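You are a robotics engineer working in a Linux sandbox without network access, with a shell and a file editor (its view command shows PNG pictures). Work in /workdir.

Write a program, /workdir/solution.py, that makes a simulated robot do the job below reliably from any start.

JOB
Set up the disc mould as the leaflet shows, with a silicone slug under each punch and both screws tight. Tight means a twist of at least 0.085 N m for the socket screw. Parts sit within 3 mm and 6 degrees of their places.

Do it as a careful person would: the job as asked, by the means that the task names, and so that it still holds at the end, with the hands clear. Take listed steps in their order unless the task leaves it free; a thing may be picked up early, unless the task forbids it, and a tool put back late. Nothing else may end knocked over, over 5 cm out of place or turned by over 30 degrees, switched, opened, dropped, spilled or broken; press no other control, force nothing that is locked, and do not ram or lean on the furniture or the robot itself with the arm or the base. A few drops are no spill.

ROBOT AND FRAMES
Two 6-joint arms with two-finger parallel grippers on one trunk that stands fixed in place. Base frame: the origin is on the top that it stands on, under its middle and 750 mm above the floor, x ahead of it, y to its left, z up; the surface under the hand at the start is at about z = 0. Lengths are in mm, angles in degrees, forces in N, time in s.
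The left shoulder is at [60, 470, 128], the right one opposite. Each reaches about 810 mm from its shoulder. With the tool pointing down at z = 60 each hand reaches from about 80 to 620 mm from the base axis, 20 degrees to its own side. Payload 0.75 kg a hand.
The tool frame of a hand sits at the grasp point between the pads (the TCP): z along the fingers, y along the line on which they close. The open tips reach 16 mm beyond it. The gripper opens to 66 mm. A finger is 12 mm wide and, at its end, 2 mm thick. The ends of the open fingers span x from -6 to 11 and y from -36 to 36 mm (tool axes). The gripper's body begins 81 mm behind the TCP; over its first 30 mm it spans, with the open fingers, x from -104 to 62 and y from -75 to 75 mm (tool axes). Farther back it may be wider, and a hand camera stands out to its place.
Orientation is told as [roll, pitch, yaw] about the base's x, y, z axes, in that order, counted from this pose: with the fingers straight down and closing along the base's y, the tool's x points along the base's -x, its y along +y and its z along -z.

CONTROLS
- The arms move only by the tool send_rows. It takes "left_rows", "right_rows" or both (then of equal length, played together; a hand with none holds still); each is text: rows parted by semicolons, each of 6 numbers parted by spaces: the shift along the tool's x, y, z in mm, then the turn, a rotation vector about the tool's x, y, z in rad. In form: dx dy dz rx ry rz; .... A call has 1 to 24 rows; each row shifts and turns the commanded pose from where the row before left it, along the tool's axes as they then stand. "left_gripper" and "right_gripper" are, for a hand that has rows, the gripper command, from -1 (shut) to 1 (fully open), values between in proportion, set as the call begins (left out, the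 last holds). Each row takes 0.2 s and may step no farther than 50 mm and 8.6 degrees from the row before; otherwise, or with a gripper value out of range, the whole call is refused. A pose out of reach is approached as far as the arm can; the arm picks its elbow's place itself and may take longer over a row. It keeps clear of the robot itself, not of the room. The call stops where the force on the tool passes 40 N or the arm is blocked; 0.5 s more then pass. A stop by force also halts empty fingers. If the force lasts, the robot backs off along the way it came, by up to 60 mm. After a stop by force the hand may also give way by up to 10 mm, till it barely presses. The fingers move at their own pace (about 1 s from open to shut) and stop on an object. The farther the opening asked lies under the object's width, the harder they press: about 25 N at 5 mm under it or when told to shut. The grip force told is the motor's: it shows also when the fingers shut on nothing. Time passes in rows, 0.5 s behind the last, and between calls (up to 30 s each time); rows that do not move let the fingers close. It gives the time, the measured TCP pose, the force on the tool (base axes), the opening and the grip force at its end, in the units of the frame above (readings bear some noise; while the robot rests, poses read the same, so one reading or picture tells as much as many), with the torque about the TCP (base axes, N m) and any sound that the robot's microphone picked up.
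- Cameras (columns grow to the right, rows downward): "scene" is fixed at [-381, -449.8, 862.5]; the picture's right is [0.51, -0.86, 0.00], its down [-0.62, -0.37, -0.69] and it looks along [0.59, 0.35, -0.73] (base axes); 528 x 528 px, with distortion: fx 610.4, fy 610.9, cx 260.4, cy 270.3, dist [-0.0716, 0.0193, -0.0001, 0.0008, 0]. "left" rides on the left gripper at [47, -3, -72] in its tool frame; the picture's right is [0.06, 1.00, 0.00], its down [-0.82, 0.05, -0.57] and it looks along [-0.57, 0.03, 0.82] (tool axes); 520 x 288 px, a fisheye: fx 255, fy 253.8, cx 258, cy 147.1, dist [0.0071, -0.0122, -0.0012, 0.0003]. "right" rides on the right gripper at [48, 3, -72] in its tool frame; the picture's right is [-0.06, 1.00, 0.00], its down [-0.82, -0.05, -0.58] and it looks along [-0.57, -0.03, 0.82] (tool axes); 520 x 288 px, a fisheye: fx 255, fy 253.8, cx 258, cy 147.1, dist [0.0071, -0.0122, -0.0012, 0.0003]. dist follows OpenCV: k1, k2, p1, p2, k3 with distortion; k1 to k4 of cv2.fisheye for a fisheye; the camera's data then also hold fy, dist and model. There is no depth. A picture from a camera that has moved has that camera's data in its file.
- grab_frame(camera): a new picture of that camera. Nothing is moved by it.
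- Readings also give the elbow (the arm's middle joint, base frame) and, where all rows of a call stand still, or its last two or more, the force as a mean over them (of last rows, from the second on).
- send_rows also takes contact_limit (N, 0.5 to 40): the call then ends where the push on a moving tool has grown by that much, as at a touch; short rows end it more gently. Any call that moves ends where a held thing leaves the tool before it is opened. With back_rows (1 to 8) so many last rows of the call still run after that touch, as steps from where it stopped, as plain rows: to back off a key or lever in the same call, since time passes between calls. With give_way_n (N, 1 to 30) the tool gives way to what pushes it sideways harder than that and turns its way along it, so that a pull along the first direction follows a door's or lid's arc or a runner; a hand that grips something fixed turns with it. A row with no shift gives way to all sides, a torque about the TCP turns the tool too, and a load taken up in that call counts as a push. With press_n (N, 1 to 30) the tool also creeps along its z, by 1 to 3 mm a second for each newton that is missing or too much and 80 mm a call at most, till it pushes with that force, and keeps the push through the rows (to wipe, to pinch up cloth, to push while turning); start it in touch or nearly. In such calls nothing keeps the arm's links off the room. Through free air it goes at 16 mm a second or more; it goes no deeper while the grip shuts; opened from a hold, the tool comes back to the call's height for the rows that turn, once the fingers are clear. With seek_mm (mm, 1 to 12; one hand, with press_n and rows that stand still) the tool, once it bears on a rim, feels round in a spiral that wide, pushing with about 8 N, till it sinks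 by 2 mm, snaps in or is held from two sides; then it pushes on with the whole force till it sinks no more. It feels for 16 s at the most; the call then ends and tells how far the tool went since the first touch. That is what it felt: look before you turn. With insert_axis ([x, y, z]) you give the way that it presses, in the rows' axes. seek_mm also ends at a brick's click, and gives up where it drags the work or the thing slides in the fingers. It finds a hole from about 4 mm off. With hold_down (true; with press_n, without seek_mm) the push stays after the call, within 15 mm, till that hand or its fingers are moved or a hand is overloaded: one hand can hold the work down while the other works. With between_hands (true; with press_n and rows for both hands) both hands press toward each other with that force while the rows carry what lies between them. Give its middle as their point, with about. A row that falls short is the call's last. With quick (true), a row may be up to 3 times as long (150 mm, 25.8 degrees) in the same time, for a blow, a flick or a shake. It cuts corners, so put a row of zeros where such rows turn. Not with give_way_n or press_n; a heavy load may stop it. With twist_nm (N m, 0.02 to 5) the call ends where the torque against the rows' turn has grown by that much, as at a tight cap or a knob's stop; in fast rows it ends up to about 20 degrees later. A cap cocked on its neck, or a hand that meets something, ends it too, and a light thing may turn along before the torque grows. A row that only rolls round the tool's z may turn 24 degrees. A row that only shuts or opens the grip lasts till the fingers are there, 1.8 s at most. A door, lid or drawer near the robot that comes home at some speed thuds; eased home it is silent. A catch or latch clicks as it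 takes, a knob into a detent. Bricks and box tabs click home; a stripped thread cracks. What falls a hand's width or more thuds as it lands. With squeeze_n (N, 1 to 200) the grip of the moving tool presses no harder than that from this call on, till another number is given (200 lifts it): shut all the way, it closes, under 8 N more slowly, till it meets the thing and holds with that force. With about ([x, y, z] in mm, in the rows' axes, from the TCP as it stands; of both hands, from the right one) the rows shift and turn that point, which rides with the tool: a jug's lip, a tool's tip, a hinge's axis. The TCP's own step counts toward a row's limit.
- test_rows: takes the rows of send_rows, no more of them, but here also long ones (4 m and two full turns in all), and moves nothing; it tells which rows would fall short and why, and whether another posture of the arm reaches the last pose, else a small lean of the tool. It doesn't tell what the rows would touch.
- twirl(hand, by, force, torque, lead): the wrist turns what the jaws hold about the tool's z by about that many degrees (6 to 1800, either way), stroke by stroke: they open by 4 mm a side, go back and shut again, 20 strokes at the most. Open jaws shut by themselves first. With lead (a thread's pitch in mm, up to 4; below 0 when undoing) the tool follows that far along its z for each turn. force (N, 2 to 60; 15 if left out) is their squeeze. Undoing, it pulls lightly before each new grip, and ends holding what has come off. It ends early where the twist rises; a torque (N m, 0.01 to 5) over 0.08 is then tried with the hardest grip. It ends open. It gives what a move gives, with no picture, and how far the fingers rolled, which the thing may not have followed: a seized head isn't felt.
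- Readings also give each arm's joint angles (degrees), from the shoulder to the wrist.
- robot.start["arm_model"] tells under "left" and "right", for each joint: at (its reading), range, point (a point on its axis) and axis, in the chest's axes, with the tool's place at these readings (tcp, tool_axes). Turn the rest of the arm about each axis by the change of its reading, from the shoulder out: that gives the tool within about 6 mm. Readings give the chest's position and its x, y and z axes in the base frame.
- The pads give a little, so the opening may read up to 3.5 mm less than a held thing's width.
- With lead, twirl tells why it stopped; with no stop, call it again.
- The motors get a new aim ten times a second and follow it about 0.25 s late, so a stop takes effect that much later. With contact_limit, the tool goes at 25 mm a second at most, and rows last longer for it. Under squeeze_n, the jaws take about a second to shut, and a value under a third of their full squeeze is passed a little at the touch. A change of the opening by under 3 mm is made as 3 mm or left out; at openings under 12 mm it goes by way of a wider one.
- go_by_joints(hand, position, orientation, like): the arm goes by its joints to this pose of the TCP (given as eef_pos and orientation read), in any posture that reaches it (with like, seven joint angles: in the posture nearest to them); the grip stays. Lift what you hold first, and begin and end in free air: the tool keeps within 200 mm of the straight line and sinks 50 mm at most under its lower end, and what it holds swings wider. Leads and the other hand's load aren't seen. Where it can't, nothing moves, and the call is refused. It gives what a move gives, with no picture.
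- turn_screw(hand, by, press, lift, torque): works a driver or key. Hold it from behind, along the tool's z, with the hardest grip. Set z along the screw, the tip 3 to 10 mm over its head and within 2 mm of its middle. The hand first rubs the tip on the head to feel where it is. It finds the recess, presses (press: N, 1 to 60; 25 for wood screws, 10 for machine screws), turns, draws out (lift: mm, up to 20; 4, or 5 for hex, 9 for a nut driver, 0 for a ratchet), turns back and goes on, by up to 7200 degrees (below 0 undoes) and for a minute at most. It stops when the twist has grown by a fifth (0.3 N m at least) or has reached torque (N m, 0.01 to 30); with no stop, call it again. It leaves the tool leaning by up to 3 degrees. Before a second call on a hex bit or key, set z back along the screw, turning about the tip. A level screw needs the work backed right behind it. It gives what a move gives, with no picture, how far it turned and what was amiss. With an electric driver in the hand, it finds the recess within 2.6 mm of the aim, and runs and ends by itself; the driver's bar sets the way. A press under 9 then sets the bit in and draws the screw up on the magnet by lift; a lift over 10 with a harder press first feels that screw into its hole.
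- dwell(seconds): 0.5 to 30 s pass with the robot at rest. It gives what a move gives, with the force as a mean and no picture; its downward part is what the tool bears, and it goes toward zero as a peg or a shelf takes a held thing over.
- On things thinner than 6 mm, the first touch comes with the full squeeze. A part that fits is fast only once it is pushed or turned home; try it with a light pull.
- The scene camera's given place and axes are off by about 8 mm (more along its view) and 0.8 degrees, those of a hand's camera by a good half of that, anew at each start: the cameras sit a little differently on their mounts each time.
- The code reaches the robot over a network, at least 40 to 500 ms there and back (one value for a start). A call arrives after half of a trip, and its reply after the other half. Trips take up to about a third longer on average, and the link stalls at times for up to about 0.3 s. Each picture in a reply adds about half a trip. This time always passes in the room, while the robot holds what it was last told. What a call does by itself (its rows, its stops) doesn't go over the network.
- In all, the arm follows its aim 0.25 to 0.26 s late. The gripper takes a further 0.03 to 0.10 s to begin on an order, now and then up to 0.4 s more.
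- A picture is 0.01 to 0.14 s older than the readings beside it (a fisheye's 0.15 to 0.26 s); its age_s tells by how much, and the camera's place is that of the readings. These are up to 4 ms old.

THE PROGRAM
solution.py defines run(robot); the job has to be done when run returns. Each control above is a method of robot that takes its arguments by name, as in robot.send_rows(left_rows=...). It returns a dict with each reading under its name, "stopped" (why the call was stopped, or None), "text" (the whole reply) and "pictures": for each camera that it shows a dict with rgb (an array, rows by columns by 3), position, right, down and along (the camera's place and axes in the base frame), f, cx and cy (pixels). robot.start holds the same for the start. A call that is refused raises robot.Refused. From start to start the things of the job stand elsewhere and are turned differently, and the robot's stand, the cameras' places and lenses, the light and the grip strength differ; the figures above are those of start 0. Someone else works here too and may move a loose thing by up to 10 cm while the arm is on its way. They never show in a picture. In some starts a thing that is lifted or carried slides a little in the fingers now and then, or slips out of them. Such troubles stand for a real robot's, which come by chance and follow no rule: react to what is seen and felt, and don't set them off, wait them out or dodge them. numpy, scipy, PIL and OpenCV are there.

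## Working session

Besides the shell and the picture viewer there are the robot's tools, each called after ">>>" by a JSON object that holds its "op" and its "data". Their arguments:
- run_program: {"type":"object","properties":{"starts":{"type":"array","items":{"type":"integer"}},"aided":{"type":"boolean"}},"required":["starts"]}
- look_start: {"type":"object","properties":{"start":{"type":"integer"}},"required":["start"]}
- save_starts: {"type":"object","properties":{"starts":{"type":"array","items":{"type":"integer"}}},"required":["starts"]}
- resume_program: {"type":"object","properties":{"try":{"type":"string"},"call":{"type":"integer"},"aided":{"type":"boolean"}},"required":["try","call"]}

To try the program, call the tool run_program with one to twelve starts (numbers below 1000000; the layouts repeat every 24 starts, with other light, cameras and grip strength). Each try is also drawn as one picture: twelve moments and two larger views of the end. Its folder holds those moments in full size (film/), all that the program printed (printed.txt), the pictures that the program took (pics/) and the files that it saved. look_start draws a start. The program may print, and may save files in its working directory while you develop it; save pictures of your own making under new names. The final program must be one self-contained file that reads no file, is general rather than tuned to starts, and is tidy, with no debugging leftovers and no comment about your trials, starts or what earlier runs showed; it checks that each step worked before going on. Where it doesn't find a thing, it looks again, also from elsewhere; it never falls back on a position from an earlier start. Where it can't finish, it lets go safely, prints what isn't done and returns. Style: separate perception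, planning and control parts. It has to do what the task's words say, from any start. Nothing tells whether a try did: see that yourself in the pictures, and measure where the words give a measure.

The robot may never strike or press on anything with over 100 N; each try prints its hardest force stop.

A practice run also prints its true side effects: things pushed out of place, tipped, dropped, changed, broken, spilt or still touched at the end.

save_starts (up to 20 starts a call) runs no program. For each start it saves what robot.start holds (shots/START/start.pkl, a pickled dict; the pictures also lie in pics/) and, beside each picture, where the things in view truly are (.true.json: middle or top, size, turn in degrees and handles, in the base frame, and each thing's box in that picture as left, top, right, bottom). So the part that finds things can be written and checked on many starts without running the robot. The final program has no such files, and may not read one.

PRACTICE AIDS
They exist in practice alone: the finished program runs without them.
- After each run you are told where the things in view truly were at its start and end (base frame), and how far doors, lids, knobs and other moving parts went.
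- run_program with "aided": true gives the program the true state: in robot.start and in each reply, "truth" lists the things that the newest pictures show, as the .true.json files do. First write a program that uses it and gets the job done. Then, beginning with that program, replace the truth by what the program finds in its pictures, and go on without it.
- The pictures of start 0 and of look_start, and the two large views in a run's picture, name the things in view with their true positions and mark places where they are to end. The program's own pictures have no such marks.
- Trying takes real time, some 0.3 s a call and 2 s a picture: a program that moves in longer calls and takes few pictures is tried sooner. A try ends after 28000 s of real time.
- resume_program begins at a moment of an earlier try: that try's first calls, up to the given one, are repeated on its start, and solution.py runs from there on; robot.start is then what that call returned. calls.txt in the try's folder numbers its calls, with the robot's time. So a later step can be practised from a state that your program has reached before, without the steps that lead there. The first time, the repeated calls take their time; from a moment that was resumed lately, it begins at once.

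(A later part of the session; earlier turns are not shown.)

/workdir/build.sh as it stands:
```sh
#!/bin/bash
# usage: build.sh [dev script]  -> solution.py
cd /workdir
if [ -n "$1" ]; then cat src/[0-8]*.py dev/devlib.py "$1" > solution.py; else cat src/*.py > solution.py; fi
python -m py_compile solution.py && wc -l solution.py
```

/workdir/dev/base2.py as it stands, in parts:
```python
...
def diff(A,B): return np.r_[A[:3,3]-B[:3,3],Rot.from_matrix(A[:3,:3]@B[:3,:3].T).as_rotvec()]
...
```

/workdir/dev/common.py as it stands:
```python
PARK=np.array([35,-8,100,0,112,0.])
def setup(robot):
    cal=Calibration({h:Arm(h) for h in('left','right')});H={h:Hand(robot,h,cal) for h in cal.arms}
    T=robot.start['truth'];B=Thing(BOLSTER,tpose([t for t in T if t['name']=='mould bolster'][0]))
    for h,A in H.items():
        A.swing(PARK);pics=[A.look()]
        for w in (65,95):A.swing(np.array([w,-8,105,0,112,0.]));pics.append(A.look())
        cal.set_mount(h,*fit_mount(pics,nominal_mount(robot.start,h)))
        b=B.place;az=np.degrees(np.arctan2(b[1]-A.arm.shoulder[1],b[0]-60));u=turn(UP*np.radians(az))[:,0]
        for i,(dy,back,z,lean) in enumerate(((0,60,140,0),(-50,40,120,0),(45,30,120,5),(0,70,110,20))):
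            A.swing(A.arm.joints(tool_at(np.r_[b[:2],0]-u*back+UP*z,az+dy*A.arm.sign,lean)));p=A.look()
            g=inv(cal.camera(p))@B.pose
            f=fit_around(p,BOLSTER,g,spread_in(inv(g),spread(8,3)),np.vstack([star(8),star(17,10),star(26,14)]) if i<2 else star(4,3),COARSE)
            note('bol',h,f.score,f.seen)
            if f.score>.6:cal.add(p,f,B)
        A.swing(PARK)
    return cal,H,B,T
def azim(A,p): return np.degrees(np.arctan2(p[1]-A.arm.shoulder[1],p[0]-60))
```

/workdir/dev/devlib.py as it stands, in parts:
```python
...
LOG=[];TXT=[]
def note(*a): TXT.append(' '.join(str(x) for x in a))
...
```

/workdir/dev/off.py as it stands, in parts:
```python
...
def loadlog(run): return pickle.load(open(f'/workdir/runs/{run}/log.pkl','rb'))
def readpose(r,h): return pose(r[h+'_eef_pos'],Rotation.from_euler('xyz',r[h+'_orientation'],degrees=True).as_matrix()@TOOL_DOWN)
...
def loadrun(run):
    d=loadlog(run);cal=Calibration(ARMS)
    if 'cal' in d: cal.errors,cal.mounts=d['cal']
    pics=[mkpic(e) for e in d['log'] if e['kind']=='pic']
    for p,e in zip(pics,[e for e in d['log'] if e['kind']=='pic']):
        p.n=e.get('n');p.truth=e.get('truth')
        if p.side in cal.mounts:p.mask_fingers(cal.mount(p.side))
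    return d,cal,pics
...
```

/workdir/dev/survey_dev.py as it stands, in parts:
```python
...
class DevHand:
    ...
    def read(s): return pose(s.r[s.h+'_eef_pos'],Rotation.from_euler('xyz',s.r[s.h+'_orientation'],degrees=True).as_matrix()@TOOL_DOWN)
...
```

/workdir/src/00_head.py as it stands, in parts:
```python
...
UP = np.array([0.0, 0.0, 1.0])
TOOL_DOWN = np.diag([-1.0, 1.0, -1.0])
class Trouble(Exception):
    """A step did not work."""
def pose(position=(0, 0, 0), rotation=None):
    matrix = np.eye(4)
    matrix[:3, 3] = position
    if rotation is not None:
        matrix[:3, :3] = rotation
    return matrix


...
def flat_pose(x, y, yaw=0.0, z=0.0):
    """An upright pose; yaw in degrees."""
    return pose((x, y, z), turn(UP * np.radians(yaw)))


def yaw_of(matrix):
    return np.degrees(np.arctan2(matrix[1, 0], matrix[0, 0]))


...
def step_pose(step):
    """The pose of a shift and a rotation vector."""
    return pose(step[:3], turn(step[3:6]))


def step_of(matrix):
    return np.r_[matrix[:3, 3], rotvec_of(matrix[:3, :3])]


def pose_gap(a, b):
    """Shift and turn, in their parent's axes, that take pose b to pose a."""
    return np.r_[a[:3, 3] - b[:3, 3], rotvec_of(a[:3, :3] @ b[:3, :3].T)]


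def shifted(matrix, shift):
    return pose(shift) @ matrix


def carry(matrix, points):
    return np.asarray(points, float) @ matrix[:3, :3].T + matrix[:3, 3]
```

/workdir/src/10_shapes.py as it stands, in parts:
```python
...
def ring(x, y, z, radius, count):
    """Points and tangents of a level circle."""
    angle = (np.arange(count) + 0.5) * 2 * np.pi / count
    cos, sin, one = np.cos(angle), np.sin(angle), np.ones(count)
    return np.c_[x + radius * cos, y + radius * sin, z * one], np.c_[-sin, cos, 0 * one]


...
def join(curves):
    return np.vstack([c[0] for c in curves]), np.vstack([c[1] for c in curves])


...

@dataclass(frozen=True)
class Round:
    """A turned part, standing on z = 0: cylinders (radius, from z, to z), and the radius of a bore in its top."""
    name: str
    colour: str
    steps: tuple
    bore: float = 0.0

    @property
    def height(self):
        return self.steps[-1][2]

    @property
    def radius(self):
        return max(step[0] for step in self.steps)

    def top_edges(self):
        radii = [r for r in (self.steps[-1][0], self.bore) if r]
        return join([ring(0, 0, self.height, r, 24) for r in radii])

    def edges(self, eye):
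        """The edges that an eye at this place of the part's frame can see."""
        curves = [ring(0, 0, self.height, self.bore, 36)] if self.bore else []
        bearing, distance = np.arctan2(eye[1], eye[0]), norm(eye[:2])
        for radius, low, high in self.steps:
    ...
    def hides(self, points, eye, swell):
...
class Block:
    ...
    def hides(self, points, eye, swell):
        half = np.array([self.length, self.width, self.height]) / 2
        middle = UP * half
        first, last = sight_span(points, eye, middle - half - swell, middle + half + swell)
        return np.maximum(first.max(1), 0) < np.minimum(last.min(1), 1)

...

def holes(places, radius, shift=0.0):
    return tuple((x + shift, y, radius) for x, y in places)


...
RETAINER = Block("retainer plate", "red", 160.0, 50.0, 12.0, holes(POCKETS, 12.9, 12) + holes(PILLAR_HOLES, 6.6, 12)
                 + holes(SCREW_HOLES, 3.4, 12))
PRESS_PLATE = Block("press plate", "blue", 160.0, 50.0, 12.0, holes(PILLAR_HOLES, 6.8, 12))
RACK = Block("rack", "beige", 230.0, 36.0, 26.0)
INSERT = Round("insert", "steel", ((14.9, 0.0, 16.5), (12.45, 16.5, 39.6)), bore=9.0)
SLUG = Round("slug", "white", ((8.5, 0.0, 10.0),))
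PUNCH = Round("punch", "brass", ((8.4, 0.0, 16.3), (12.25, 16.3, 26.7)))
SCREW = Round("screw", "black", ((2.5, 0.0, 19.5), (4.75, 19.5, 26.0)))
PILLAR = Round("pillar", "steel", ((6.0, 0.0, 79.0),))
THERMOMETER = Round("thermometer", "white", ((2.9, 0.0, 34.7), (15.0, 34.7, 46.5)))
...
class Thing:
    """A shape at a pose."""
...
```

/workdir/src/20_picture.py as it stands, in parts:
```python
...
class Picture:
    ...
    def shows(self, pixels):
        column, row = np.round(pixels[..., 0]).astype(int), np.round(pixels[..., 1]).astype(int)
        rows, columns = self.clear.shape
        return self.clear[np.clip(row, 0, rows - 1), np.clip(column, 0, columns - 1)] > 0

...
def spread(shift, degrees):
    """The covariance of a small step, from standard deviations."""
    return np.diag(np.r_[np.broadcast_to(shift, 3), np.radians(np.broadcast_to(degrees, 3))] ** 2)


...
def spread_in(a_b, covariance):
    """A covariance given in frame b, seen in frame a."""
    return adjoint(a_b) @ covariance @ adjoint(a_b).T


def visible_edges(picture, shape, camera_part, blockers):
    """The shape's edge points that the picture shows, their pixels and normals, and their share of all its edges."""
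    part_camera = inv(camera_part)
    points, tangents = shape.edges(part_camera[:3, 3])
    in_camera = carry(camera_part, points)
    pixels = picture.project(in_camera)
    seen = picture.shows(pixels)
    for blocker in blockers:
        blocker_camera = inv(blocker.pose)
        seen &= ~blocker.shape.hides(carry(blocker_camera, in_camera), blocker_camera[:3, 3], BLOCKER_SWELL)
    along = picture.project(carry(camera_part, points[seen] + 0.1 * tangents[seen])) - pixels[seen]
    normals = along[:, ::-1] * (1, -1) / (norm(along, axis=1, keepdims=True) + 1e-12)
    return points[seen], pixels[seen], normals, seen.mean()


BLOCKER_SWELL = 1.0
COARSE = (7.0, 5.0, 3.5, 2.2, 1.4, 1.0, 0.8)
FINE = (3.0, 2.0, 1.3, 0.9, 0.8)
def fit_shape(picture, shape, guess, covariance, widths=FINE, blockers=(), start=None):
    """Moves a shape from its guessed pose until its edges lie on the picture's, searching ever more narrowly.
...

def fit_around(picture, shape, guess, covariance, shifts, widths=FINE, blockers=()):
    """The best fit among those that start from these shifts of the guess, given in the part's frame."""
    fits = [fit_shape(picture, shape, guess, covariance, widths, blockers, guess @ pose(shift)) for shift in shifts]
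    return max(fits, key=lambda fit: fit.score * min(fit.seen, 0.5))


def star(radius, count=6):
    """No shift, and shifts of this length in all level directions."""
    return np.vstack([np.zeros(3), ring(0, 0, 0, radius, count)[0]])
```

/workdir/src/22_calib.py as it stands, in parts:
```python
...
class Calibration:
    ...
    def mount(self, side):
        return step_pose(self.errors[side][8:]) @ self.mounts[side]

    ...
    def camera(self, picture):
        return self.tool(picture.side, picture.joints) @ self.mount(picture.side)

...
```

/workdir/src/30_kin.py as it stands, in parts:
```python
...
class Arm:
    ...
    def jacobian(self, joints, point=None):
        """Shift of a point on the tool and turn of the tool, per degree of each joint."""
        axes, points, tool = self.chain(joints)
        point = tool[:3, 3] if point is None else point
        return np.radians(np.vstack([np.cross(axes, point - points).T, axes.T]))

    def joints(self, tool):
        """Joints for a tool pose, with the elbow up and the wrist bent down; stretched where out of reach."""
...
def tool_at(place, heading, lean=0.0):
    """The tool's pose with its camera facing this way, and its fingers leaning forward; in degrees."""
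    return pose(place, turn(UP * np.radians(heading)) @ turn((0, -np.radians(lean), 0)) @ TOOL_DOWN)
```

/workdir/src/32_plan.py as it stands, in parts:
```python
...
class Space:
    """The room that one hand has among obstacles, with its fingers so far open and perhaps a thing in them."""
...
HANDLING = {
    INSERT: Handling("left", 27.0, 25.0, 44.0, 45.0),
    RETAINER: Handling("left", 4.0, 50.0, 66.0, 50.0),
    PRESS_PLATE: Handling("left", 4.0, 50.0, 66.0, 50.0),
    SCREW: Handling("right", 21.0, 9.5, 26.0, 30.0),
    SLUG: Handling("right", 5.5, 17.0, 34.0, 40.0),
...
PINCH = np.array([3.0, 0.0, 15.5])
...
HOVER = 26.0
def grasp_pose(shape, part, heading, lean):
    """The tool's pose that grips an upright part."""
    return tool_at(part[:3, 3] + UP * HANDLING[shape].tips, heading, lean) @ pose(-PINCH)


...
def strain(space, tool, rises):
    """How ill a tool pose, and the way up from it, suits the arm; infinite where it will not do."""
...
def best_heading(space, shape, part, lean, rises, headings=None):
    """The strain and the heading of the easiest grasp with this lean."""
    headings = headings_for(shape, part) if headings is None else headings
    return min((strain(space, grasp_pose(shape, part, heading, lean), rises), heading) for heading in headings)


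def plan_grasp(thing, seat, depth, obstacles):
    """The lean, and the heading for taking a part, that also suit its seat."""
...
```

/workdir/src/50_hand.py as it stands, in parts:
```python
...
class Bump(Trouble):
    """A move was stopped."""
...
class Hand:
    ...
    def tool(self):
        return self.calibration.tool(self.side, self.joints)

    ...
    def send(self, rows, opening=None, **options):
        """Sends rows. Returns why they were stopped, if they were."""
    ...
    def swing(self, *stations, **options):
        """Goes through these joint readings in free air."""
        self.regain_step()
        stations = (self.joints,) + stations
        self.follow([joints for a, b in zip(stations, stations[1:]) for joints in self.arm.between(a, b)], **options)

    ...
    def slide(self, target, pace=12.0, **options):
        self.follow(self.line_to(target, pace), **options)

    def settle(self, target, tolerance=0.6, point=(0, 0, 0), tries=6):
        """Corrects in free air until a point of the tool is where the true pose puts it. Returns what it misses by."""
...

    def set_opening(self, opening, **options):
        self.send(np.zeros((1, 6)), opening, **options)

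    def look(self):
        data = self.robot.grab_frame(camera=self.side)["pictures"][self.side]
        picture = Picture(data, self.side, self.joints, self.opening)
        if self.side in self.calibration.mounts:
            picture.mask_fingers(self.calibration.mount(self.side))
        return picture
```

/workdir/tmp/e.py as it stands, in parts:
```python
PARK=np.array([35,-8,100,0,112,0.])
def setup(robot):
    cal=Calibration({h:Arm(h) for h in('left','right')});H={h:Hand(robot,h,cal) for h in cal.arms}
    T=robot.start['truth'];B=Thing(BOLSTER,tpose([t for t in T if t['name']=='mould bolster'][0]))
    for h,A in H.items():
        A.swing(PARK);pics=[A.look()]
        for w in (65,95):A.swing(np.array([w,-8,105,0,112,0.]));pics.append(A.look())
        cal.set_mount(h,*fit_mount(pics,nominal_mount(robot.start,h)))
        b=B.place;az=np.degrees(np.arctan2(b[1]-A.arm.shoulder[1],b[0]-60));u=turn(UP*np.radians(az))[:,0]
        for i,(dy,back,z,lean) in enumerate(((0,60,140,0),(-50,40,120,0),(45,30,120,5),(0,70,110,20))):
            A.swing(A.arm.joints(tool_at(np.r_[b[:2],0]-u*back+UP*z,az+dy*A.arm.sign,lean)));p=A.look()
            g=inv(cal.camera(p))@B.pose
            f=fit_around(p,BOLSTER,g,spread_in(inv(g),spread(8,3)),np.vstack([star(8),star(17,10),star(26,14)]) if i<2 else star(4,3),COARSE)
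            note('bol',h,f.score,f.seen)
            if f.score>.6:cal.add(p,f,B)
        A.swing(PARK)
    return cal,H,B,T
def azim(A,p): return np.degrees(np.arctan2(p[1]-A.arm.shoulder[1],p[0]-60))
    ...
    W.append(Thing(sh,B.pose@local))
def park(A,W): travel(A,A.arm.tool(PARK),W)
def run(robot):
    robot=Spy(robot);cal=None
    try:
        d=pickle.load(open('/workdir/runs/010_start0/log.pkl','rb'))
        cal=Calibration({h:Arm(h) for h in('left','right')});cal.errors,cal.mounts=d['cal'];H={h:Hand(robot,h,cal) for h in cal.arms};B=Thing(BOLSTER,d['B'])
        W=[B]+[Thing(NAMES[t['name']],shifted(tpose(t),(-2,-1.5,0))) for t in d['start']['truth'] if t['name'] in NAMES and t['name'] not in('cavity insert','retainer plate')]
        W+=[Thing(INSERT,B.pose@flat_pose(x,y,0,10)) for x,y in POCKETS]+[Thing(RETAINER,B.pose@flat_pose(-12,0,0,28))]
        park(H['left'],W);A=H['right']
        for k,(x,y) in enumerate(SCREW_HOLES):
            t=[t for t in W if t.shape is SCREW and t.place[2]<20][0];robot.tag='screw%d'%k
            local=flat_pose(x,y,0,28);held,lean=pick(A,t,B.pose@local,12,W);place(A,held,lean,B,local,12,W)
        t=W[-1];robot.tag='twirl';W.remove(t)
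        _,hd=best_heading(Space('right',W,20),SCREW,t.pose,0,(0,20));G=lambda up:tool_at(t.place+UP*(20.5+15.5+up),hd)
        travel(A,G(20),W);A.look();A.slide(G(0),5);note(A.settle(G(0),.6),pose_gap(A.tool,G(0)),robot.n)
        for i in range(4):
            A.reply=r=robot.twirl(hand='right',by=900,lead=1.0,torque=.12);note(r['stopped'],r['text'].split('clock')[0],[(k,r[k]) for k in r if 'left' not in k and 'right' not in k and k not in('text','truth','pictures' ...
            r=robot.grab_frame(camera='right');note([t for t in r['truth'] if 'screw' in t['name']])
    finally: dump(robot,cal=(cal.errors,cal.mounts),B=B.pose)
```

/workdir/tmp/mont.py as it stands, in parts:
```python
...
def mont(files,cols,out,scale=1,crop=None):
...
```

```bash
cd /workdir && python - <<'E'
from dev.off import *
d=loadlog('008_start0');L=[e for e in d['log'] if e['kind']=='send_rows'][1:]
A=ARMS['right'];q0=A.joints(readpose(L[0]['r'],'right'))
for i in list(range(38,62))+list(range(80,100)):
    r=L[i]['r'];q=A.joints(readpose(r,'right'));print(i,q-q0,np.array(r['right_joint angles']),np.array(r['right_eef_pos']),r['right_ft_force'],r['clock'])
E
```

```text
38 [ 0.17  0.5   0.16  0.    0.24 -0.03] [75.1  8.1  0.  96.2  0.2 66.2 -0.3] [169.1 -59.3 145.8] [0.8, -0.6, 1.7] 43.1
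39 [ 0.16  0.51  0.16  0.02  0.24 -0.14] [75.1  8.1  0.  96.2  0.1 66.2 -0.3] [169.1 -59.3 145.8] [0.4, -0.9, -0.2] 44.1
40 [ 0.18  0.51  0.18  0.02  0.22 -0.13] [75.1  8.1  0.  96.2  0.1 66.2 -0.3] [169.  -59.3 145.7] [0.8, 0.9, 1.5] 45.0
41 [ 0.22  0.47  0.29  0.01 -0.15 -0.08] [75.1  8.1  0.  96.2  0.1 66.  -0.3] [168.9 -58.5 145.6] [-0.5, -1.7, 1.0] 46.0
42 [ 0.22  0.52  0.24  0.01 -0.06 -0.09] [75.1  8.1  0.  96.2  0.1 66.  -0.3] [168.9 -58.6 145.4] [0.8, 2.0, 3.6] 47.0
43 [ 0.26  0.49  0.33 -0.01 -0.32  0.06] [75.1  8.1  0.  96.3  0.1 65.8 -0.2] [168.8 -58.1 145.3] [0.2, 2.4, 3.0] 48.0
44 [ 0.25  0.76  0.33 -0.01 -0.1   0.05] [75.1  8.4  0.  96.3  0.2 66.  -0.2] [168.7 -58.8 143.1] [-0.3, -3.0, 0.7] 49.0
45 [ 0.25  0.93  0.3  -0.01 -0.03  0.05] [75.1  8.5  0.  96.3  0.1 66.  -0.2] [168.7 -58.8 142. ] [0.2, 0.2, 3.1] 50.0
46 [ 0.23  0.94  0.39 -0.01 -0.24  0.03] [75.1  8.6  0.  96.3  0.1 65.9 -0.2] [168.9 -58.6 141.5] [0.6, -1.0, 2.8] 51.0
47 [ 0.24  1.18  0.41 -0.01 -0.08  0.04] [75.1  8.8  0.  96.4  0.2 65.9 -0.2] [168.7 -59.1 139.6] [-0.6, -3.7, 0.2] 52.0
48 [ 0.22  1.29  0.49 -0.01 -0.08  0.02] [75.1  8.9  0.  96.4  0.2 66.  -0.2] [168.7 -59.5 138.3] [0.2, -1.7, 2.2] 53.0
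49 [ 0.22  1.37  0.48 -0.01 -0.15  0.02] [75.1  9.   0.  96.4  0.2 65.9 -0.2] [168.8 -59.2 137.8] [-0.4, -1.5, 1.9] 54.0
50 [ 0.22  1.47  0.44 -0.01 -0.21  0.02] [75.1  9.1  0.  96.4  0.2 65.8 -0.2] [168.9 -58.8 137.3] [-1.6, -5.2, -1.4] 55.0
51 [ 0.25  1.46  0.45 -0.01 -0.21  0.05] [75.1  9.1  0.  96.4  0.2 65.9 -0.1] [168.7 -58.8 137.3] [-1.0, -5.7, -1.5] 56.0
52 [ 0.24  1.5   0.41 -0.01 -0.    0.05] [75.2  9.1  0.  96.4  0.1 66.1 -0.1] [168.6 -59.3 137.2] [-1.2, -6.5, -2.5] 57.0
53 [ 0.25  1.53  0.34 -0.01  0.03  0.05] [75.2  9.1  0.  96.4  0.1 66.1 -0.1] [168.6 -59.1 137.3] [-0.1, 2.6, 0.3] 58.0
54 [ 0.24  1.47  0.42 -0.01 -0.08  0.04] [75.2  9.1  0.  96.4  0.1 66.  -0.1] [168.7 -59.1 137.4] [0.1, -0.5, -0.3] 59.0
55 [ 0.24  1.52  0.31 -0.01  0.07  0.04] [75.2  9.1  0.  96.3  0.1 66.1 -0.1] [168.7 -59.1 137.5] [-0.9, -4.1, -3.1] 60.0
56 [ 0.26  1.46  0.31 -0.01  0.23  0.06] [75.2  9.1  0.  96.3  0.1 66.3 -0.1] [168.4 -59.6 137.9] [-0.8, -5.2, -5.0] 61.0
57 [ 0.26  1.47  0.25 -0.01  0.08  0.07] [75.2  9.1  0.  96.2  0.1 66.1 -0.1] [168.6 -58.8 138.2] [1.6, 4.3, -1.2] 62.0
58 [ 0.27  1.43  0.3  -0.01 -0.03  0.07] [75.2  9.1  0.  96.2  0.1 66.1 -0.1] [168.6 -58.7 138.3] [-0.1, 2.2, -2.4] 63.0
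59 [ 0.27  1.42  0.28 -0.01  0.01  0.07] [75.2  9.   0.  96.2  0.1 66.1 -0.1] [168.6 -58.7 138.5] [2.3, 4.3, -3.4] 64.0
60 [ 0.27  1.22  0.19 -0.01  0.09  0.07] [75.2  8.8  0.  96.2  0.1 66.1 -0.1] [168.6 -58.6 140.4] [2.3, 7.8, -0.9] 65.0
61 [ 0.27  1.13  0.28 -0.03 -0.01  0.18] [75.2  8.7  0.  96.2  0.1 66.1 -0.1] [168.6 -58.7 140.6] [1.1, 6.3, -2.5] 66.0
80 [ 0.28 -0.1   0.42 -0.03 -0.22  0.19] [75.2  7.5  0.  96.4  0.1 65.8  0. ] [168.5 -59.  149.1] [0.6, 0.2, 2.5] 85.1
81 [ 0.31  0.05  0.5  -0.04  0.15  0.22] [75.2  7.7  0.  96.4  0.1 66.3  0. ] [167.9 -60.5 147.3] [-1.0, -4.2, 0.1] 86.1
82 [ 0.31  0.05  0.51 -0.04  0.13  0.22] [75.2  7.7  0.  96.4  0.1 66.3  0. ] [167.9 -60.5 147.2] [-0.7, -0.6, 2.5] 87.1
83 [ 0.32  0.1   0.48 -0.04  0.22  0.23] [75.2  7.7  0.  96.4  0.1 66.3  0. ] [167.8 -60.6 147. ] [-0.2, 2.3, 2.0] 88.1
84 [ 0.3   0.15  0.53 -0.04  0.12  0.22] [75.2  7.7  0.  96.5  0.1 66.2  0. ] [167.9 -60.5 146.4] [0.1, 2.9, 2.8] 89.0
85 [ 0.26  0.11  0.74 -0.03 -0.05  0.17] [75.2  7.8  0.  96.6  0.1 66.   0. ] [168.1 -61.  145.6] [-0.5, 3.4, 3.9] 90.0
86 [ 0.27  0.1   0.8  -0.03 -0.1   0.18] [75.2  7.8  0.  96.7  0.1 66.   0. ] [168.  -61.1 145.4] [2.2, 3.8, 3.5] 91.0
87 [ 0.29  0.14  1.07 -0.04 -0.21  0.21] [75.2  7.8  0.  97.1  0.1 65.8  0. ] [167.6 -61.9 143.6] [0.9, 3.4, 2.3] 92.0
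88 [ 0.3   0.1   1.2  -0.04 -0.31  0.21] [75.2  7.8  0.  97.1  0.1 65.8  0. ] [167.5 -62.2 143.2] [1.8, 3.1, 3.6] 93.0
89 [ 0.23  0.14  1.37  0.3  -0.31  0.01] [75.2  7.8  0.  97.3  0.4 65.8 -0.2] [166.7 -62.8 142. ] [-0.5, -0.6, 0.3] 94.0
90 [ 0.22  0.15  1.36  0.31 -0.21 -0.  ] [75.1  7.8  0.  97.3  0.4 65.9 -0.2] [166.7 -63.1 141.9] [-1.1, -1.0, -0.6] 95.0
91 [ 0.23  0.24  1.26  0.1   0.11 -0.01] [75.1  7.8  0.  97.3  0.2 66.1 -0.2] [167.1 -63.8 141.7] [-1.3, -4.4, -0.6] 96.1
92 [ 0.22  0.2   1.31 -0.01 -0.01  0.02] [75.1  7.8  0.  97.3  0.1 66.1 -0.1] [167.6 -63.8 141.7] [-1.5, -7.0, -0.3] 97.1
93 [ 0.26  0.3   1.18 -0.03  0.02  0.17] [75.1  7.9  0.  97.2  0.1 66.1 -0.1] [167.5 -63.2 141.7] [-1.2, -7.7, -2.1] 98.1
94 [ 0.27  0.33  1.12 -0.03  0.05  0.18] [75.1  7.9  0.  97.1  0.1 66.1 -0.1] [167.5 -63.  141.8] [-1.6, -7.8, -1.7] 99.1
95 [ 0.23  0.34  0.96 -0.03  0.1   0.14] [75.1  7.9  0.  97.   0.1 66.2 -0.1] [167.9 -62.5 142.6] [-2.0, -5.3, -1.2] 100.1
96 [ 0.23  0.35  0.92 -0.03  0.12  0.14] [75.2  7.9  0.  96.9  0.1 66.2 -0.1] [167.9 -62.4 142.7] [-0.4, -2.5, -1.2] 101.1
97 [ 0.23  0.35  0.88 -0.03  0.07  0.14] [75.1  7.9  0.  96.9  0.1 66.2 -0.1] [168. -62. 143.] [-1.2, -7.9, -1.4] 102.1
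98 [ 0.27  0.34  0.78 -0.03  0.08  0.18] [75.2  7.9  0.  96.8  0.1 66.2 -0.1] [167.9 -61.5 143.6] [-1.3, -6.9, -2.4] 103.1
99 [ 0.26  0.39  0.66 -0.03  0.15  0.17] [75.2  8.   0.  96.7  0.1 66.2 -0.1] [168.  -61.2 143.9] [-1.6, -7.1, -2.4] 104.1
```

```bash
cd /workdir && python - <<'E'
from dev.off import *
d,cal,pics=loadrun('011_start0');ims=[]
for tag in('screw0','screw1'):
    ps=[p for p in pics if p.tag==tag]
    for p in (ps[4],ps[5],ps[6]): ims.append(cv2.resize(p.raw[20:200,170:350,::-1],None,fx=2.4,fy=2.4,interpolation=cv2.INTER_CUBIC))
mont(ims,3,'tmp/a.png')
for e in d['log']:
    if e['kind']=='send_rows' and 'seek_mm' in e['k']:print(e['r']['text'],e['k'])
E
```

```text
clock: 266.0
left_eef_pos: [257.7, 343.1, 242.6]
left_orientation: [4.3, 24.4, -33.0]
left_ft_force: [0.0, -1.2, 0.2]
left_mean force: [1.56, -1.31, -0.1]
left_moment: [-0.01, 0.0, 0.02]
left_finger_gap: 57.5
left_gripper_force: 0.1
left_joint angles: [35.5, -7.9, 0.0, 99.7, -3.6, 112.7, 0.8]
left_elbow: [73.9, 460.1, 433.1]
right_eef_pos: [146.2, 43.6, 72.7]
right_orientation: [-5.7, -4.2, 74.7]
right_ft_force: [-0.9, 9.1, 14.5]
right_mean force: [-0.57, 0.77, 10.49]
right_moment: [-0.26, 0.11, 0.02]
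right_finger_gap: 8.5
right_gripper_force: 25.1
right_joint angles: [82.8, 34.1, 0.0, 69.8, -6.5, 72.9, 10.1]
right_elbow: [86.9, -254.0, 343.0]
right joints allow a turn about the tool's z of: [160.0, -180.0]
the right tool went since the first touch: [0.9, 2.3, -5.0]
chest position: [0.0, -0.2, 127.8]
chest axes: [[1.0, 0.0, 0.0001], [0.0, 1.0, 0.0], [-0.0001, 0.0, 1.0]] {'right_rows': '0.00000 0.00000 0.00000 0.00000 0.00000 0.00000; 0.00000 0.00000 0.00000 0.00000 0.00000 0.00000', 'press_n': 8, 'seek_mm': 3, 'insert_axis': [0.006964000227495603, 0.0364491263876865, 0.9993112447513065]}
clock: 311.8
left_eef_pos: [257.4, 343.5, 242.9]
left_orientation: [4.3, 24.3, -33.0]
left_ft_force: [1.1, 0.8, -0.4]
left_mean force: [0.35, -0.33, 0.01]
left_moment: [0.01, -0.01, 0.05]
left_finger_gap: 57.5
left_gripper_force: 0.1
left_joint angles: [35.5, -8.1, 0.0, 99.8, -3.6, 112.7, 0.8]
left_elbow: [73.9, 460.1, 433.1]
right_eef_pos: [254.0, -51.8, 72.1]
right_orientation: [-4.9, -3.6, 62.3]
right_ft_force: [-1.7, -3.4, 9.6]
right_mean force: [0.17, 0.98, 10.1]
right_moment: [0.23, 0.03, -0.02]
right_finger_gap: 8.5
right_gripper_force: 25.3
right_joint angles: [67.4, 22.7, 0.0, 88.9, -5.7, 65.4, 7.4]
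right_elbow: [126.0, -312.0, 381.9]
right joints allow a turn about the tool's z of: [160.0, -180.0]
the right tool went since the first touch: [-0.3, -1.3, -4.6]
chest position: [0.0, -0.2, 127.8]
chest axes: [[1.0, 0.0, 0.0001], [0.0, 1.0, 0.0], [-0.0001, 0.0, 1.0]] {'right_rows': '0.00000 0.00000 0.00000 0.00000 0.00000 0.00000; 0.00000 0.00000 0.00000 0.00000 0.00000 0.00000', 'press_n': 8, 'seek_mm': 3, 'insert_axis': [-0.016981435390667914, 0.011417610941623982, 0.9997906125846843]}
```

View /workdir/tmp/a.png

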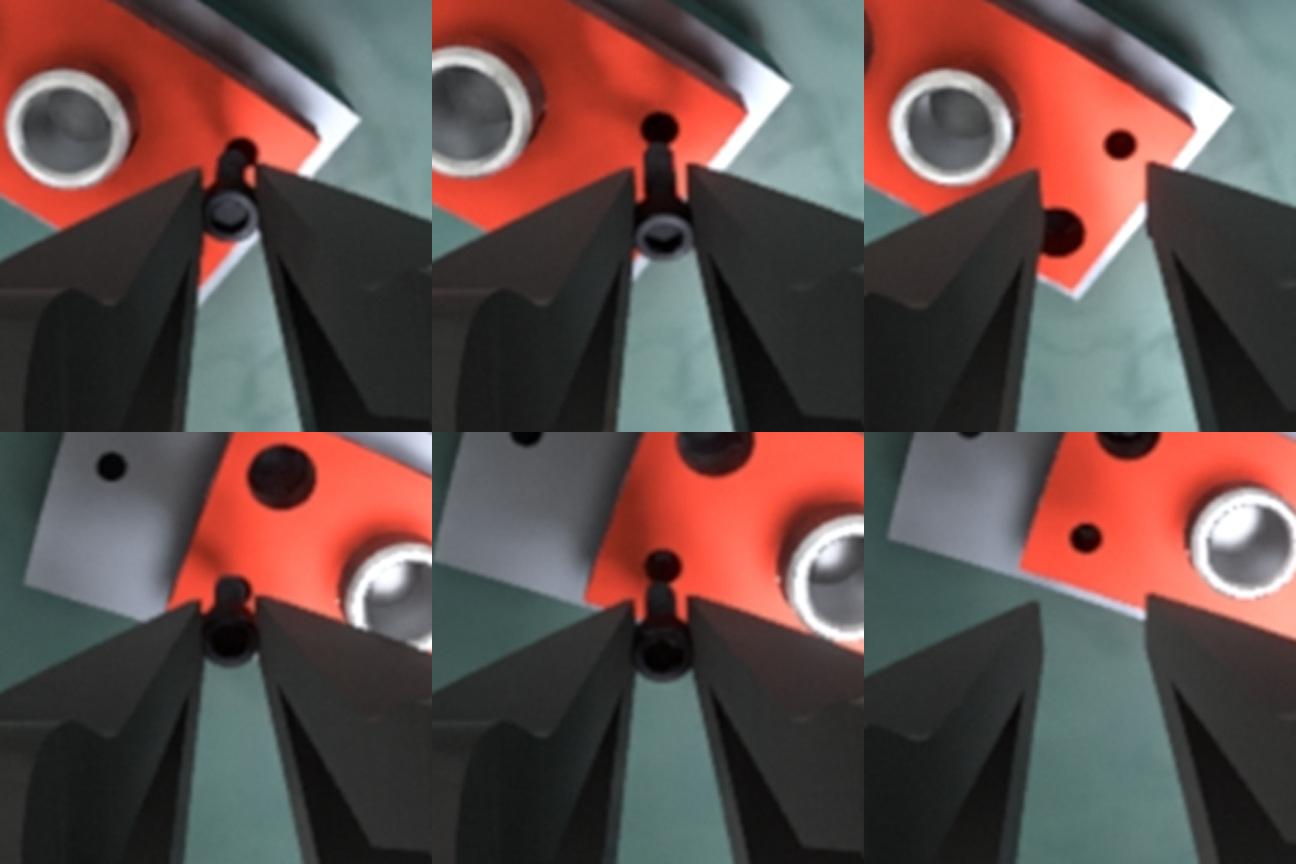

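```bash
cd /workdir
python - <<'E'
from dev.off import *
for run in('008_start0','007_start0'):
  d=loadlog(run);cmd={};X=[];Y=[];Q=[]
  for e in d['log']:
    if e['kind']=='go_by_joints':
        h=e['k']['hand'];cmd[h]=pose(e['k']['position'],Rotation.from_euler('xyz',e['k']['orientation'],degrees=True).as_matrix()@TOOL_DOWN)
    if e['kind']=='send_rows':
        h='left' if 'left_rows' in e['k'] else 'right';A=ARMS[h]
        for r in e['k'][h+'_rows'].split(';'):cmd[h]=cmd[h]@step_pose(np.array(r.split(),float))
        q=A.joints(readpose(e['r'],h));J=A.jacobian(q)*57.3;F=np.r_[e['r'][h+'_ft_force'],1000*np.array(e['r'][h+'_moment'])]
        X.append(A.joints(cmd[h])-q);Y.append(J.T@F/1000)
  X=np.array(X);Y=np.array(Y)
  for j in range(6):
    s=np.polyfit(X[:,j],Y[:,j],1);print(j,'Nm/deg',s,'r',np.corrcoef(X[:,j],Y[:,j])[0,1].round(2),'torque range',np.percentile(Y[:,j],[3,97]),'lag',np.percentile(X[:,j],[3,97]))
E
```

```text
0 Nm/deg [-0.36 -0.02] r -0.17 torque range [-0.41  0.41] lag [-0.28  0.21]
1 Nm/deg [-1.08 -0.8 ] r -0.62 torque range [-1.22  1.02] lag [-1.67 -0.14]
2 Nm/deg [-2.15 -0.75] r -0.32 torque range [-2.09  2.59] lag [-0.82 -0.04]
3 Nm/deg [ 0.04 -0.  ] r 0.05 torque range [-0.18  0.21] lag [-0.23  0.23]
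4 Nm/deg [-1.2  -0.09] r -0.36 torque range [-1.49  1.4 ] lag [-0.57  0.28]
5 Nm/deg [ 0. -0.] r 0.01 torque range [-0.05  0.05] lag [-0.29  0.18]
0 Nm/deg [-0.05 -0.02] r -0.06 torque range [-0.45  0.36] lag [-0.47  0.36]
1 Nm/deg [-0.38 -0.05] r -0.33 torque range [-1.12  1.79] lag [-1.55  0.48]
2 Nm/deg [-3.61 -1.43] r -0.85 torque range [-2.94  2.86] lag [-1.15  0.36]
3 Nm/deg [-0.01 -0.01] r -0.02 torque range [-0.23  0.29] lag [-0.49  0.39]
4 Nm/deg [ 0.53 -0.14] r 0.16 torque range [-1.88  1.55] lag [-0.58  0.58]
5 Nm/deg [-0.  0.] r -0.03 torque range [-0.06  0.07] lag [-0.65  0.46]
```

```bash
cd /workdir && python - <<'E'
s=open('src/10_shapes.py').read()
s=s.replace('''def holes(places, radius, shift=0.0):''','''@dataclass(frozen=True)
class Stack:
    """Things that are put together and seen as one."""
    members: tuple

    def edges(self, eye):
        curves = []
        for member in self.members:
            points, tangents = member.shape.edges(carry(inv(member.pose), eye))
            points, tangents = carry(member.pose, points), tangents @ member.pose[:3, :3].T
            seen = ~hidden_by([other for other in self.members if other is not member], points, eye)
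            curves.append((points[seen], tangents[seen]))
        return join(curves)


def hidden_by(things, points, eye):
    hidden = np.zeros(len(points), bool)
    for thing in things:
        own = inv(thing.pose)
        hidden |= thing.shape.hides(carry(own, points), carry(own, eye), 0.7)
    return hidden


def holes(places, radius, shift=0.0):''')
s=s.replace("((14.9, 0.0, 16.5), (12.45, 16.5, 39.6))","((14.9, 0.0, 17.0), (12.45, 17.0, 39.6))")
s+='''
    def seen_from(self, frame):
        return Thing(self.shape, inv(frame) @ self.pose)
'''
open('src/10_shapes.py','w').write(s)
s=open('src/20_picture.py').read()
s=s.replace('''    seen = picture.shows(pixels)
    for blocker in blockers:
        blocker_camera = inv(blocker.pose)
        seen &= ~blocker.shape.hides(carry(blocker_camera, in_camera), blocker_camera[:3, 3], BLOCKER_SWELL)
''','''    seen = picture.shows(pixels) & ~hidden_by(blockers, in_camera, np.zeros(3))
''').replace("BLOCKER_SWELL = 1.0\n","")
s=s.replace('''def fit_around(picture, shape, guess, covariance, shifts, widths=FINE, blockers=()):
    """The best fit among those that start from these shifts of the guess, given in the part's frame."""
    fits = [fit_shape(picture, shape, guess, covariance, widths, blockers, guess @ pose(shift)) for shift in shifts]
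''','''def fit_around(picture, shape, guess, covariance, offsets, widths=FINE, blockers=()):
    """The best fit among those that start from these offsets of the guess, given in the part's frame."""
    fits = [fit_shape(picture, shape, guess, covariance, widths, blockers, guess @ offset) for offset in offsets]
''').replace("    return np.vstack([np.zeros(3), ring(0, 0, 0, radius, count)[0]])","    return [pose()] + [pose(shift) for shift in ring(0, 0, 0, radius, count)[0]]")
open('src/20_picture.py','w').write(s)
s=open('src/50_hand.py').read()
s=s.replace('''    def set_opening(self''','''    def nudge(self, *turns):
        """Turns the joints' commands by these degrees, one row each. The other joints keep theirs, and stay stuck."""
        aim, commands = self.arm.joints(self.command), [self.command]
        for change in turns:
            heading = np.where(np.abs(change) > 1e-6, np.sign(change), self.heading)
            aim = aim + change + 0.8 * self.FRICTION * (heading - self.heading)
            self.heading = heading
            commands.append(self.arm.tool(aim))
        stopped = self.send([step_of(inv(a) @ b) for a, b in zip(commands, commands[1:])])
        if stopped:
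            raise Bump(f"the {self.side} arm was stopped: {stopped}")

    def set_opening(self''')
open('src/50_hand.py','w').write(s)
for f in('dev/common.py','dev/t1.py'):
    s=open(f).read().replace("np.vstack([star(8),star(17,10),star(26,14)])","star(8)+star(17,10)+star(26,14)");open(f,'w').write(s)
E
cat > src/52_insert.py <<'E'


# ======================================================================================================
# Control: setting a held part into a hole
# ======================================================================================================

WAIST, SHOULDER, ELBOW, FOREARM, PITCH, ROLL = np.eye(6)


class Probe:
    """Fine moves of one point of the tool, such as a held part's foot, made with as few joints as will do.

    The force readings are too rough for light parts. A touch shows instead as a lag: the point stays behind its
    command, and the soft arm presses with about 1.5 N for each millimetre of it.
    """

    GAP = 3.0
    TOUCH = 2.8

    def __init__(self, hand, point):
        self.hand, self.point = hand, point
        self.free_lag = self.lag

    @property
    def place(self):
        return carry(self.hand.tool, self.point)

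    @property
    def lag(self):
        hand = self.hand
        return carry(hand.arm.tool(hand.joints) - hand.command, self.point)[2]

    @property
    def slopes(self):
        return self.hand.arm.jacobian(self.hand.arm.joints(self.hand.tool), self.place)

    def lift(self, rise):
        """Raises or lowers the point by the shoulder alone."""
        count = int(abs(rise) / 3) + 1
        self.hand.nudge(*[SHOULDER * rise / self.slopes[2, 1] / count] * count)

    def hover(self, height):
        """Comes to rest a little over a height, on the way down."""
        for _ in range(8):
            gap = self.place[2] - height
            if gap < self.GAP - 1.3 or self.hand.heading[1] < 0 and gap < self.GAP + 1.0:
                self.lift(self.GAP + 2.5 - gap)
            elif gap > self.GAP + 1.2 or self.hand.heading[1] < 0:
                self.lift(self.GAP - gap)
            else:
                break
        self.free_lag = self.lag

    def aim(self, goal, tolerance, tries=10):
        """Corrects by waist and elbow until the shoulder alone would bring the point down on the goal."""
        for _ in range(tries):
            if not self.GAP - 1.7 < self.place[2] - goal[2] < self.GAP + 3:
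                self.hover(goal[2])
            slopes = self.slopes[:3, :3]
            change = np.linalg.solve(slopes, goal - self.place)
            misses = np.array([change[0] * norm(slopes[:2, 0]),
                               change[2] * norm(slopes[:2, 2] - slopes[:2, 1] * slopes[2, 2] / slopes[2, 1])])
            if norm(misses) < tolerance:
                break
            share = np.where(np.abs(misses) > 0.6 * tolerance, np.where(np.abs(misses) > 1.5, 0.9, 0.7), 0)
            self.hand.nudge(WAIST * change[0] * share[0] + ELBOW * change[2] * share[1])
        self.free_lag = self.lag

    @property
    def bears(self):
        return self.lag - self.free_lag > self.TOUCH

    def peck(self, height):
        """Goes down by the shoulder to a height, or until it bears on something."""
        for _ in range(12):
            if self.place[2] < height or self.bears:
                break
            self.lift(-1.6)
        return self.place[2] < height

    def sink(self, height):
        """Goes straight down to a height, or until it bears on something."""
        for _ in range(40):
            if self.place[2] < height or self.bears:
                break
            change = np.linalg.solve(self.slopes, np.r_[0, 0, -2.2, 0, 0, 0])
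            self.hand.nudge(change * (np.abs(change) > 0.02))
        return self.place[2] < height

    def wiggle(self, radius, twist=0.0):
        """Rubs round a circle by waist and wrist, and perhaps twists to and fro by some degrees."""
        slopes = self.slopes
        across, along = radius / norm(slopes[:2, 0]), radius / norm(slopes[:2, 4])
        angles = np.linspace(0, 4 * np.pi, 17)
        offsets = [np.sin(angle / 4) * (WAIST * across * np.cos(angle) + PITCH * along * np.sin(angle)
                                        + ROLL * twist * np.sin(1.5 * angle)) for angle in angles]
        self.hand.nudge(*np.diff(offsets, axis=0))
E
cat > dev/e4lib.py <<'E'
NAMES={'cavity insert':INSERT,'retainer plate':RETAINER,'press plate':PRESS_PLATE,'brass punch':PUNCH,'silicone slug':SLUG,'socket screw':SCREW,'guide pillar':PILLAR,'stem thermometer':THERMOMETER}
DEG=np.array([1,1,1,57.3,57.3,57.3])
def travel(A,tool,obst,held=None):
    sp=Space(A.side,obst,A.opening,held);cal=A.calibration
    path=sp.path(A.arm.joints(A.tool),A.arm.joints(tool))
    A.swing(*[cal.joints(A.side,A.arm.tool(q)) for q in path])
def park(A,W): travel(A,A.arm.tool(PARK),W)
def locate(A,t,obst,sd):
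    p=A.look();cam=A.calibration.camera(p)
    f=fit_around(p,t.shape,inv(cam)@t.pose,spread((sd,sd,1),(.3,.3,3)),star(sd),COARSE,[o.seen_from(cam) for o in obst if o is not t])
    X=cam@f.pose;note(' loc',t.shape.name,'%.2f %.2f'%(f.score,f.seen),X[:3,3]-t.place)
    if f.score>.4: t.pose=flat_pose(X[0,3],X[1,3],yaw_of(X),X[2,3])
def inhand(A,held,p=None):
    p=p or A.look();m=A.calibration.mount(A.side);g=inv(m)@held.pose
    piv=inv(held.pose)@pose(PINCH);cov=spread_in(piv,spread((1.,.5,.8),(1.5,4,3)))
    f=fit_around(p,held.shape,g,cov,star(1.5,4),FINE);new=m@f.pose
    d=step_of(inv(pose(PINCH))@new@inv(held.pose)@pose(PINCH));note(' held %.2f %.2f'%(f.score,f.seen),d*DEG,'gap',A.opening);held.pose=new;return p
def pick(A,t,seat,depth,W):
    h=HANDLING[t.shape];lean,hd=plan_grasp(t,seat,depth,W);note('pick',t.shape.name,lean,hd)
    y0=yaw_of(t.pose)
    G=lambda:grasp_pose(t.shape,t.pose,hd+(yaw_of(t.pose)-y0 if isinstance(t.shape,Block) else 0),lean)
    A.set_opening(h.opening);top=t.shape.height-h.tips
    travel(A,shifted(G(),UP*(top+HOVER)),W);locate(A,t,W,5)
    A.slide(shifted(G(),UP*(top+6)));locate(A,t,W,1.5)
    A.slide(G(),6);m=A.settle(G(),1.0,PINCH,3);note(' at',m,pose_gap(A.tool,G())*DEG)
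    A.set_opening(0,squeeze_n=h.squeeze);note(' shut',A.opening,A.reply[A.side+'_gripper_force'])
    held=Thing(t.shape,inv(G())@t.pose);held.pose[:3,3]+=(inv(A.tool)@t.pose)[:3,3]*[1,0,1]-held.pose[:3,3]*[1,0,1];W.remove(t)
    A.slide(shifted(A.tool,UP*h.rise),8);inhand(A,held);return held,lean
def place(A,held,lean,B,M,local,depth,W,target):
    cal=A.calibration;sh=held.shape;h=HANDLING[sh];seat=B.pose@local
    if isinstance(sh,Block):
        opts=[(strain(Space(A.side,W,h.width+6),seat@flat_pose(0,0,a)@inv(held.pose),(0,depth+8)),a) for a in(0,180)];a=min(opts)[1]
    else:
        _,hd=best_heading(Space(A.side,W,h.width+6),sh,seat,lean,(0,depth+8,depth+HOVER))
        a=hd+180-yaw_of(seat@inv(held.pose))
    local=local@flat_pose(0,0,a);d=np.zeros(3)
    T=lambda up:shifted(B.pose@local@inv(held.pose),UP*up+d)
    travel(A,T(depth+HOVER),W,held);hole=local[:3,3]+UP*depth
    def see():
        nonlocal d
        p=inhand(A,held);cam=cal.camera(p);bl=[held.seen_from(cal.mount(A.side))]
        g=inv(cam)@B.pose;f=fit_shape(p,Stack(tuple(M)),g,spread_in(inv(g),spread(1,.3)),FINE,bl);d0=carry(cam@f.pose,hole)-carry(B.pose,hole)
        f2=fit_shape(p,target.shape,f.pose@target.pose,spread((.5,.5,.2),(.05,.05,.5)),FINE[1:],bl+[Thing(o.shape,f.pose@o.pose) for o in M if o is not target])
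        d=carry(cam@f2.pose@inv(target.pose),hole)-carry(B.pose,hole);note(' mould %.2f %.2f'%(f.score,f.seen),d0,'target %.2f %.2f'%(f2.score,f2.seen),d-d0)
    see();A.slide(T(depth+8),8);see()
    st=lambda:step_of(inv(tool_at(carry(B.pose,hole)+d,azim(A,seat[:3,3]))@pose(rotation=TOOL_DOWN))@A.tool@held.pose@flat_pose(0,0,azim(A,seat[:3,3])-yaw_of(seat)-a))*DEG
    P=Probe(A,held.place);ok=False
    for attempt in range(5):
        P.point=held.place;goal=carry(B.pose,hole)+d;n=A.robot.n;P.hover(goal[2]);P.aim(goal,.4);note(' aimed',st(),A.robot.n-n)
        ok=P.peck(goal[2]-2.5);note(' peck',ok,st(),P.lag-P.free_lag)
        if not ok:
            see();note('  seen',st());P.wiggle(1.5);ok=P.peck(goal[2]-2.5);note(' wiggle',ok,st(),P.lag-P.free_lag)
        if ok:break
        see();note('  seen',st())
    if not ok: raise Trouble('no')
    for r in(1,1.5,0):
        ok=P.sink(goal[2]-depth-1);note(' sink',ok,st(),P.lag-P.free_lag)
        if P.place[2]<goal[2]-depth+1.5 or not r:break
        P.wiggle(r)
    see();note(' now',st())
    A.set_opening(h.width+8);A.slide(shifted(A.tool,UP*(sh.height-h.tips+25)),8);A.look()
    note([(t['centre'],t['tilt']) for t in LOG[-1]['truth'] if NAMES.get(t['name']) is sh])
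    W.append(Thing(sh,B.pose@local));M.append(Thing(sh,local))
E
python - <<'E'
s=open('/workdir/dev/e5.py').read()
s=s.replace("def park(A,W): travel(A,A.arm.tool(PARK),W)\n","").replace("        park(H['left'],W)","        M=[t.seen_from(B.pose) for t in [B]+W[-4:]];park(H['left'],W)").replace("place(A,held,lean,B,local,12,W)","place(A,held,lean,B,M,local,12,W,M[4])")
open('/workdir/dev/e5.py','w').write(s)
E
cat dev/common.py dev/e4lib.py dev/e5.py > tmp/e.py; ./build.sh tmp/e.py
```

```text
1199 solution.py
```

>>> {"op": "resume_program", "data": {"try": "010_start0", "call": 136, "aided": true}}

```text
start 0: the program ran to its end; ended at 502 s after 107 calls; force stops 0; side effects: dm insert0 is still touched; dm retainer is still touched; picture: runs/012_start0/film.png
truly, at the start (base frame, mm): mould bolster middle [206.0, -31.0, 14.0], turned -53.0 degrees; cavity insert middle [71.0, 120.0, 20.0], turned -108.0 degrees; silicone slug middle [161.0, -240.0, 6.0], turned -119.0 degrees; brass punch middle [105.0, -194.0, 14.0], turned -66.0 degrees; cavity insert middle [74.0, 179.0, 20.0], turned -60.0 degrees; silicone slug middle [193.0, -302.0, 6.0], turned -57.0 degrees; brass punch middle [99.0, -280.0, 14.0], turned -79.0 degrees; silicone slug middle [179.0, -339.0, 6.0], turned -87.0 degrees; brass punch middle [178.0, -400.0, 14.0], turned -81.0 degrees; retainer plate middle [176.0, 216.0, 6.0], turned -89.0 degrees; press plate middle [280.0, 218.0, 6.0], turned -115.0 degrees; guide pillar middle [257.0, -312.0, 44.0], turned -88.0 degrees; guide pillar middle [259.0, -362.0, 44.0], turned -88.0 degrees; stem thermometer middle [262.0, -420.0, 28.0], turned -88.0 degrees; socket screw middle [253.0, -222.0, 26.0], turned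 -88.0 degrees; socket screw middle [255.0, -264.0, 26.0], turned -88.0 degrees
truly, at the end (base frame, mm): mould bolster middle [206.0, -31.0, 14.0], turned -53.0 degrees; cavity insert middle [221.0, -50.0, 31.0], turned -92.0 degrees; silicone slug middle [161.0, -240.0, 6.0], turned -119.0 degrees; brass punch middle [105.0, -194.0, 14.0], turned -66.0 degrees; cavity insert middle [198.0, -22.0, 30.0], turned -42.0 degrees; silicone slug middle [193.0, -302.0, 6.0], turned -57.0 degrees; brass punch middle [99.0, -280.0, 14.0], turned -79.0 degrees; cavity insert middle [177.0, 7.0, 30.0], turned -103.0 degrees; silicone slug middle [179.0, -339.0, 6.0], turned -87.0 degrees; brass punch middle [178.0, -400.0, 14.0], turned -81.0 degrees; retainer plate middle [199.0, -21.0, 35.0], turned -52.0 degrees; press plate middle [280.0, 218.0, 6.0], turned -115.0 degrees; guide pillar middle [257.0, -312.0, 44.0], turned -88.0 degrees; guide pillar middle [259.0, -362.0, 44.0], turned -88.0 degrees; socket screw middle [148.0, 26.0, 39.0], turned -74.0 degrees; socket screw middle [250.0, -68.0, 37.0], turned 125.0 degrees
```

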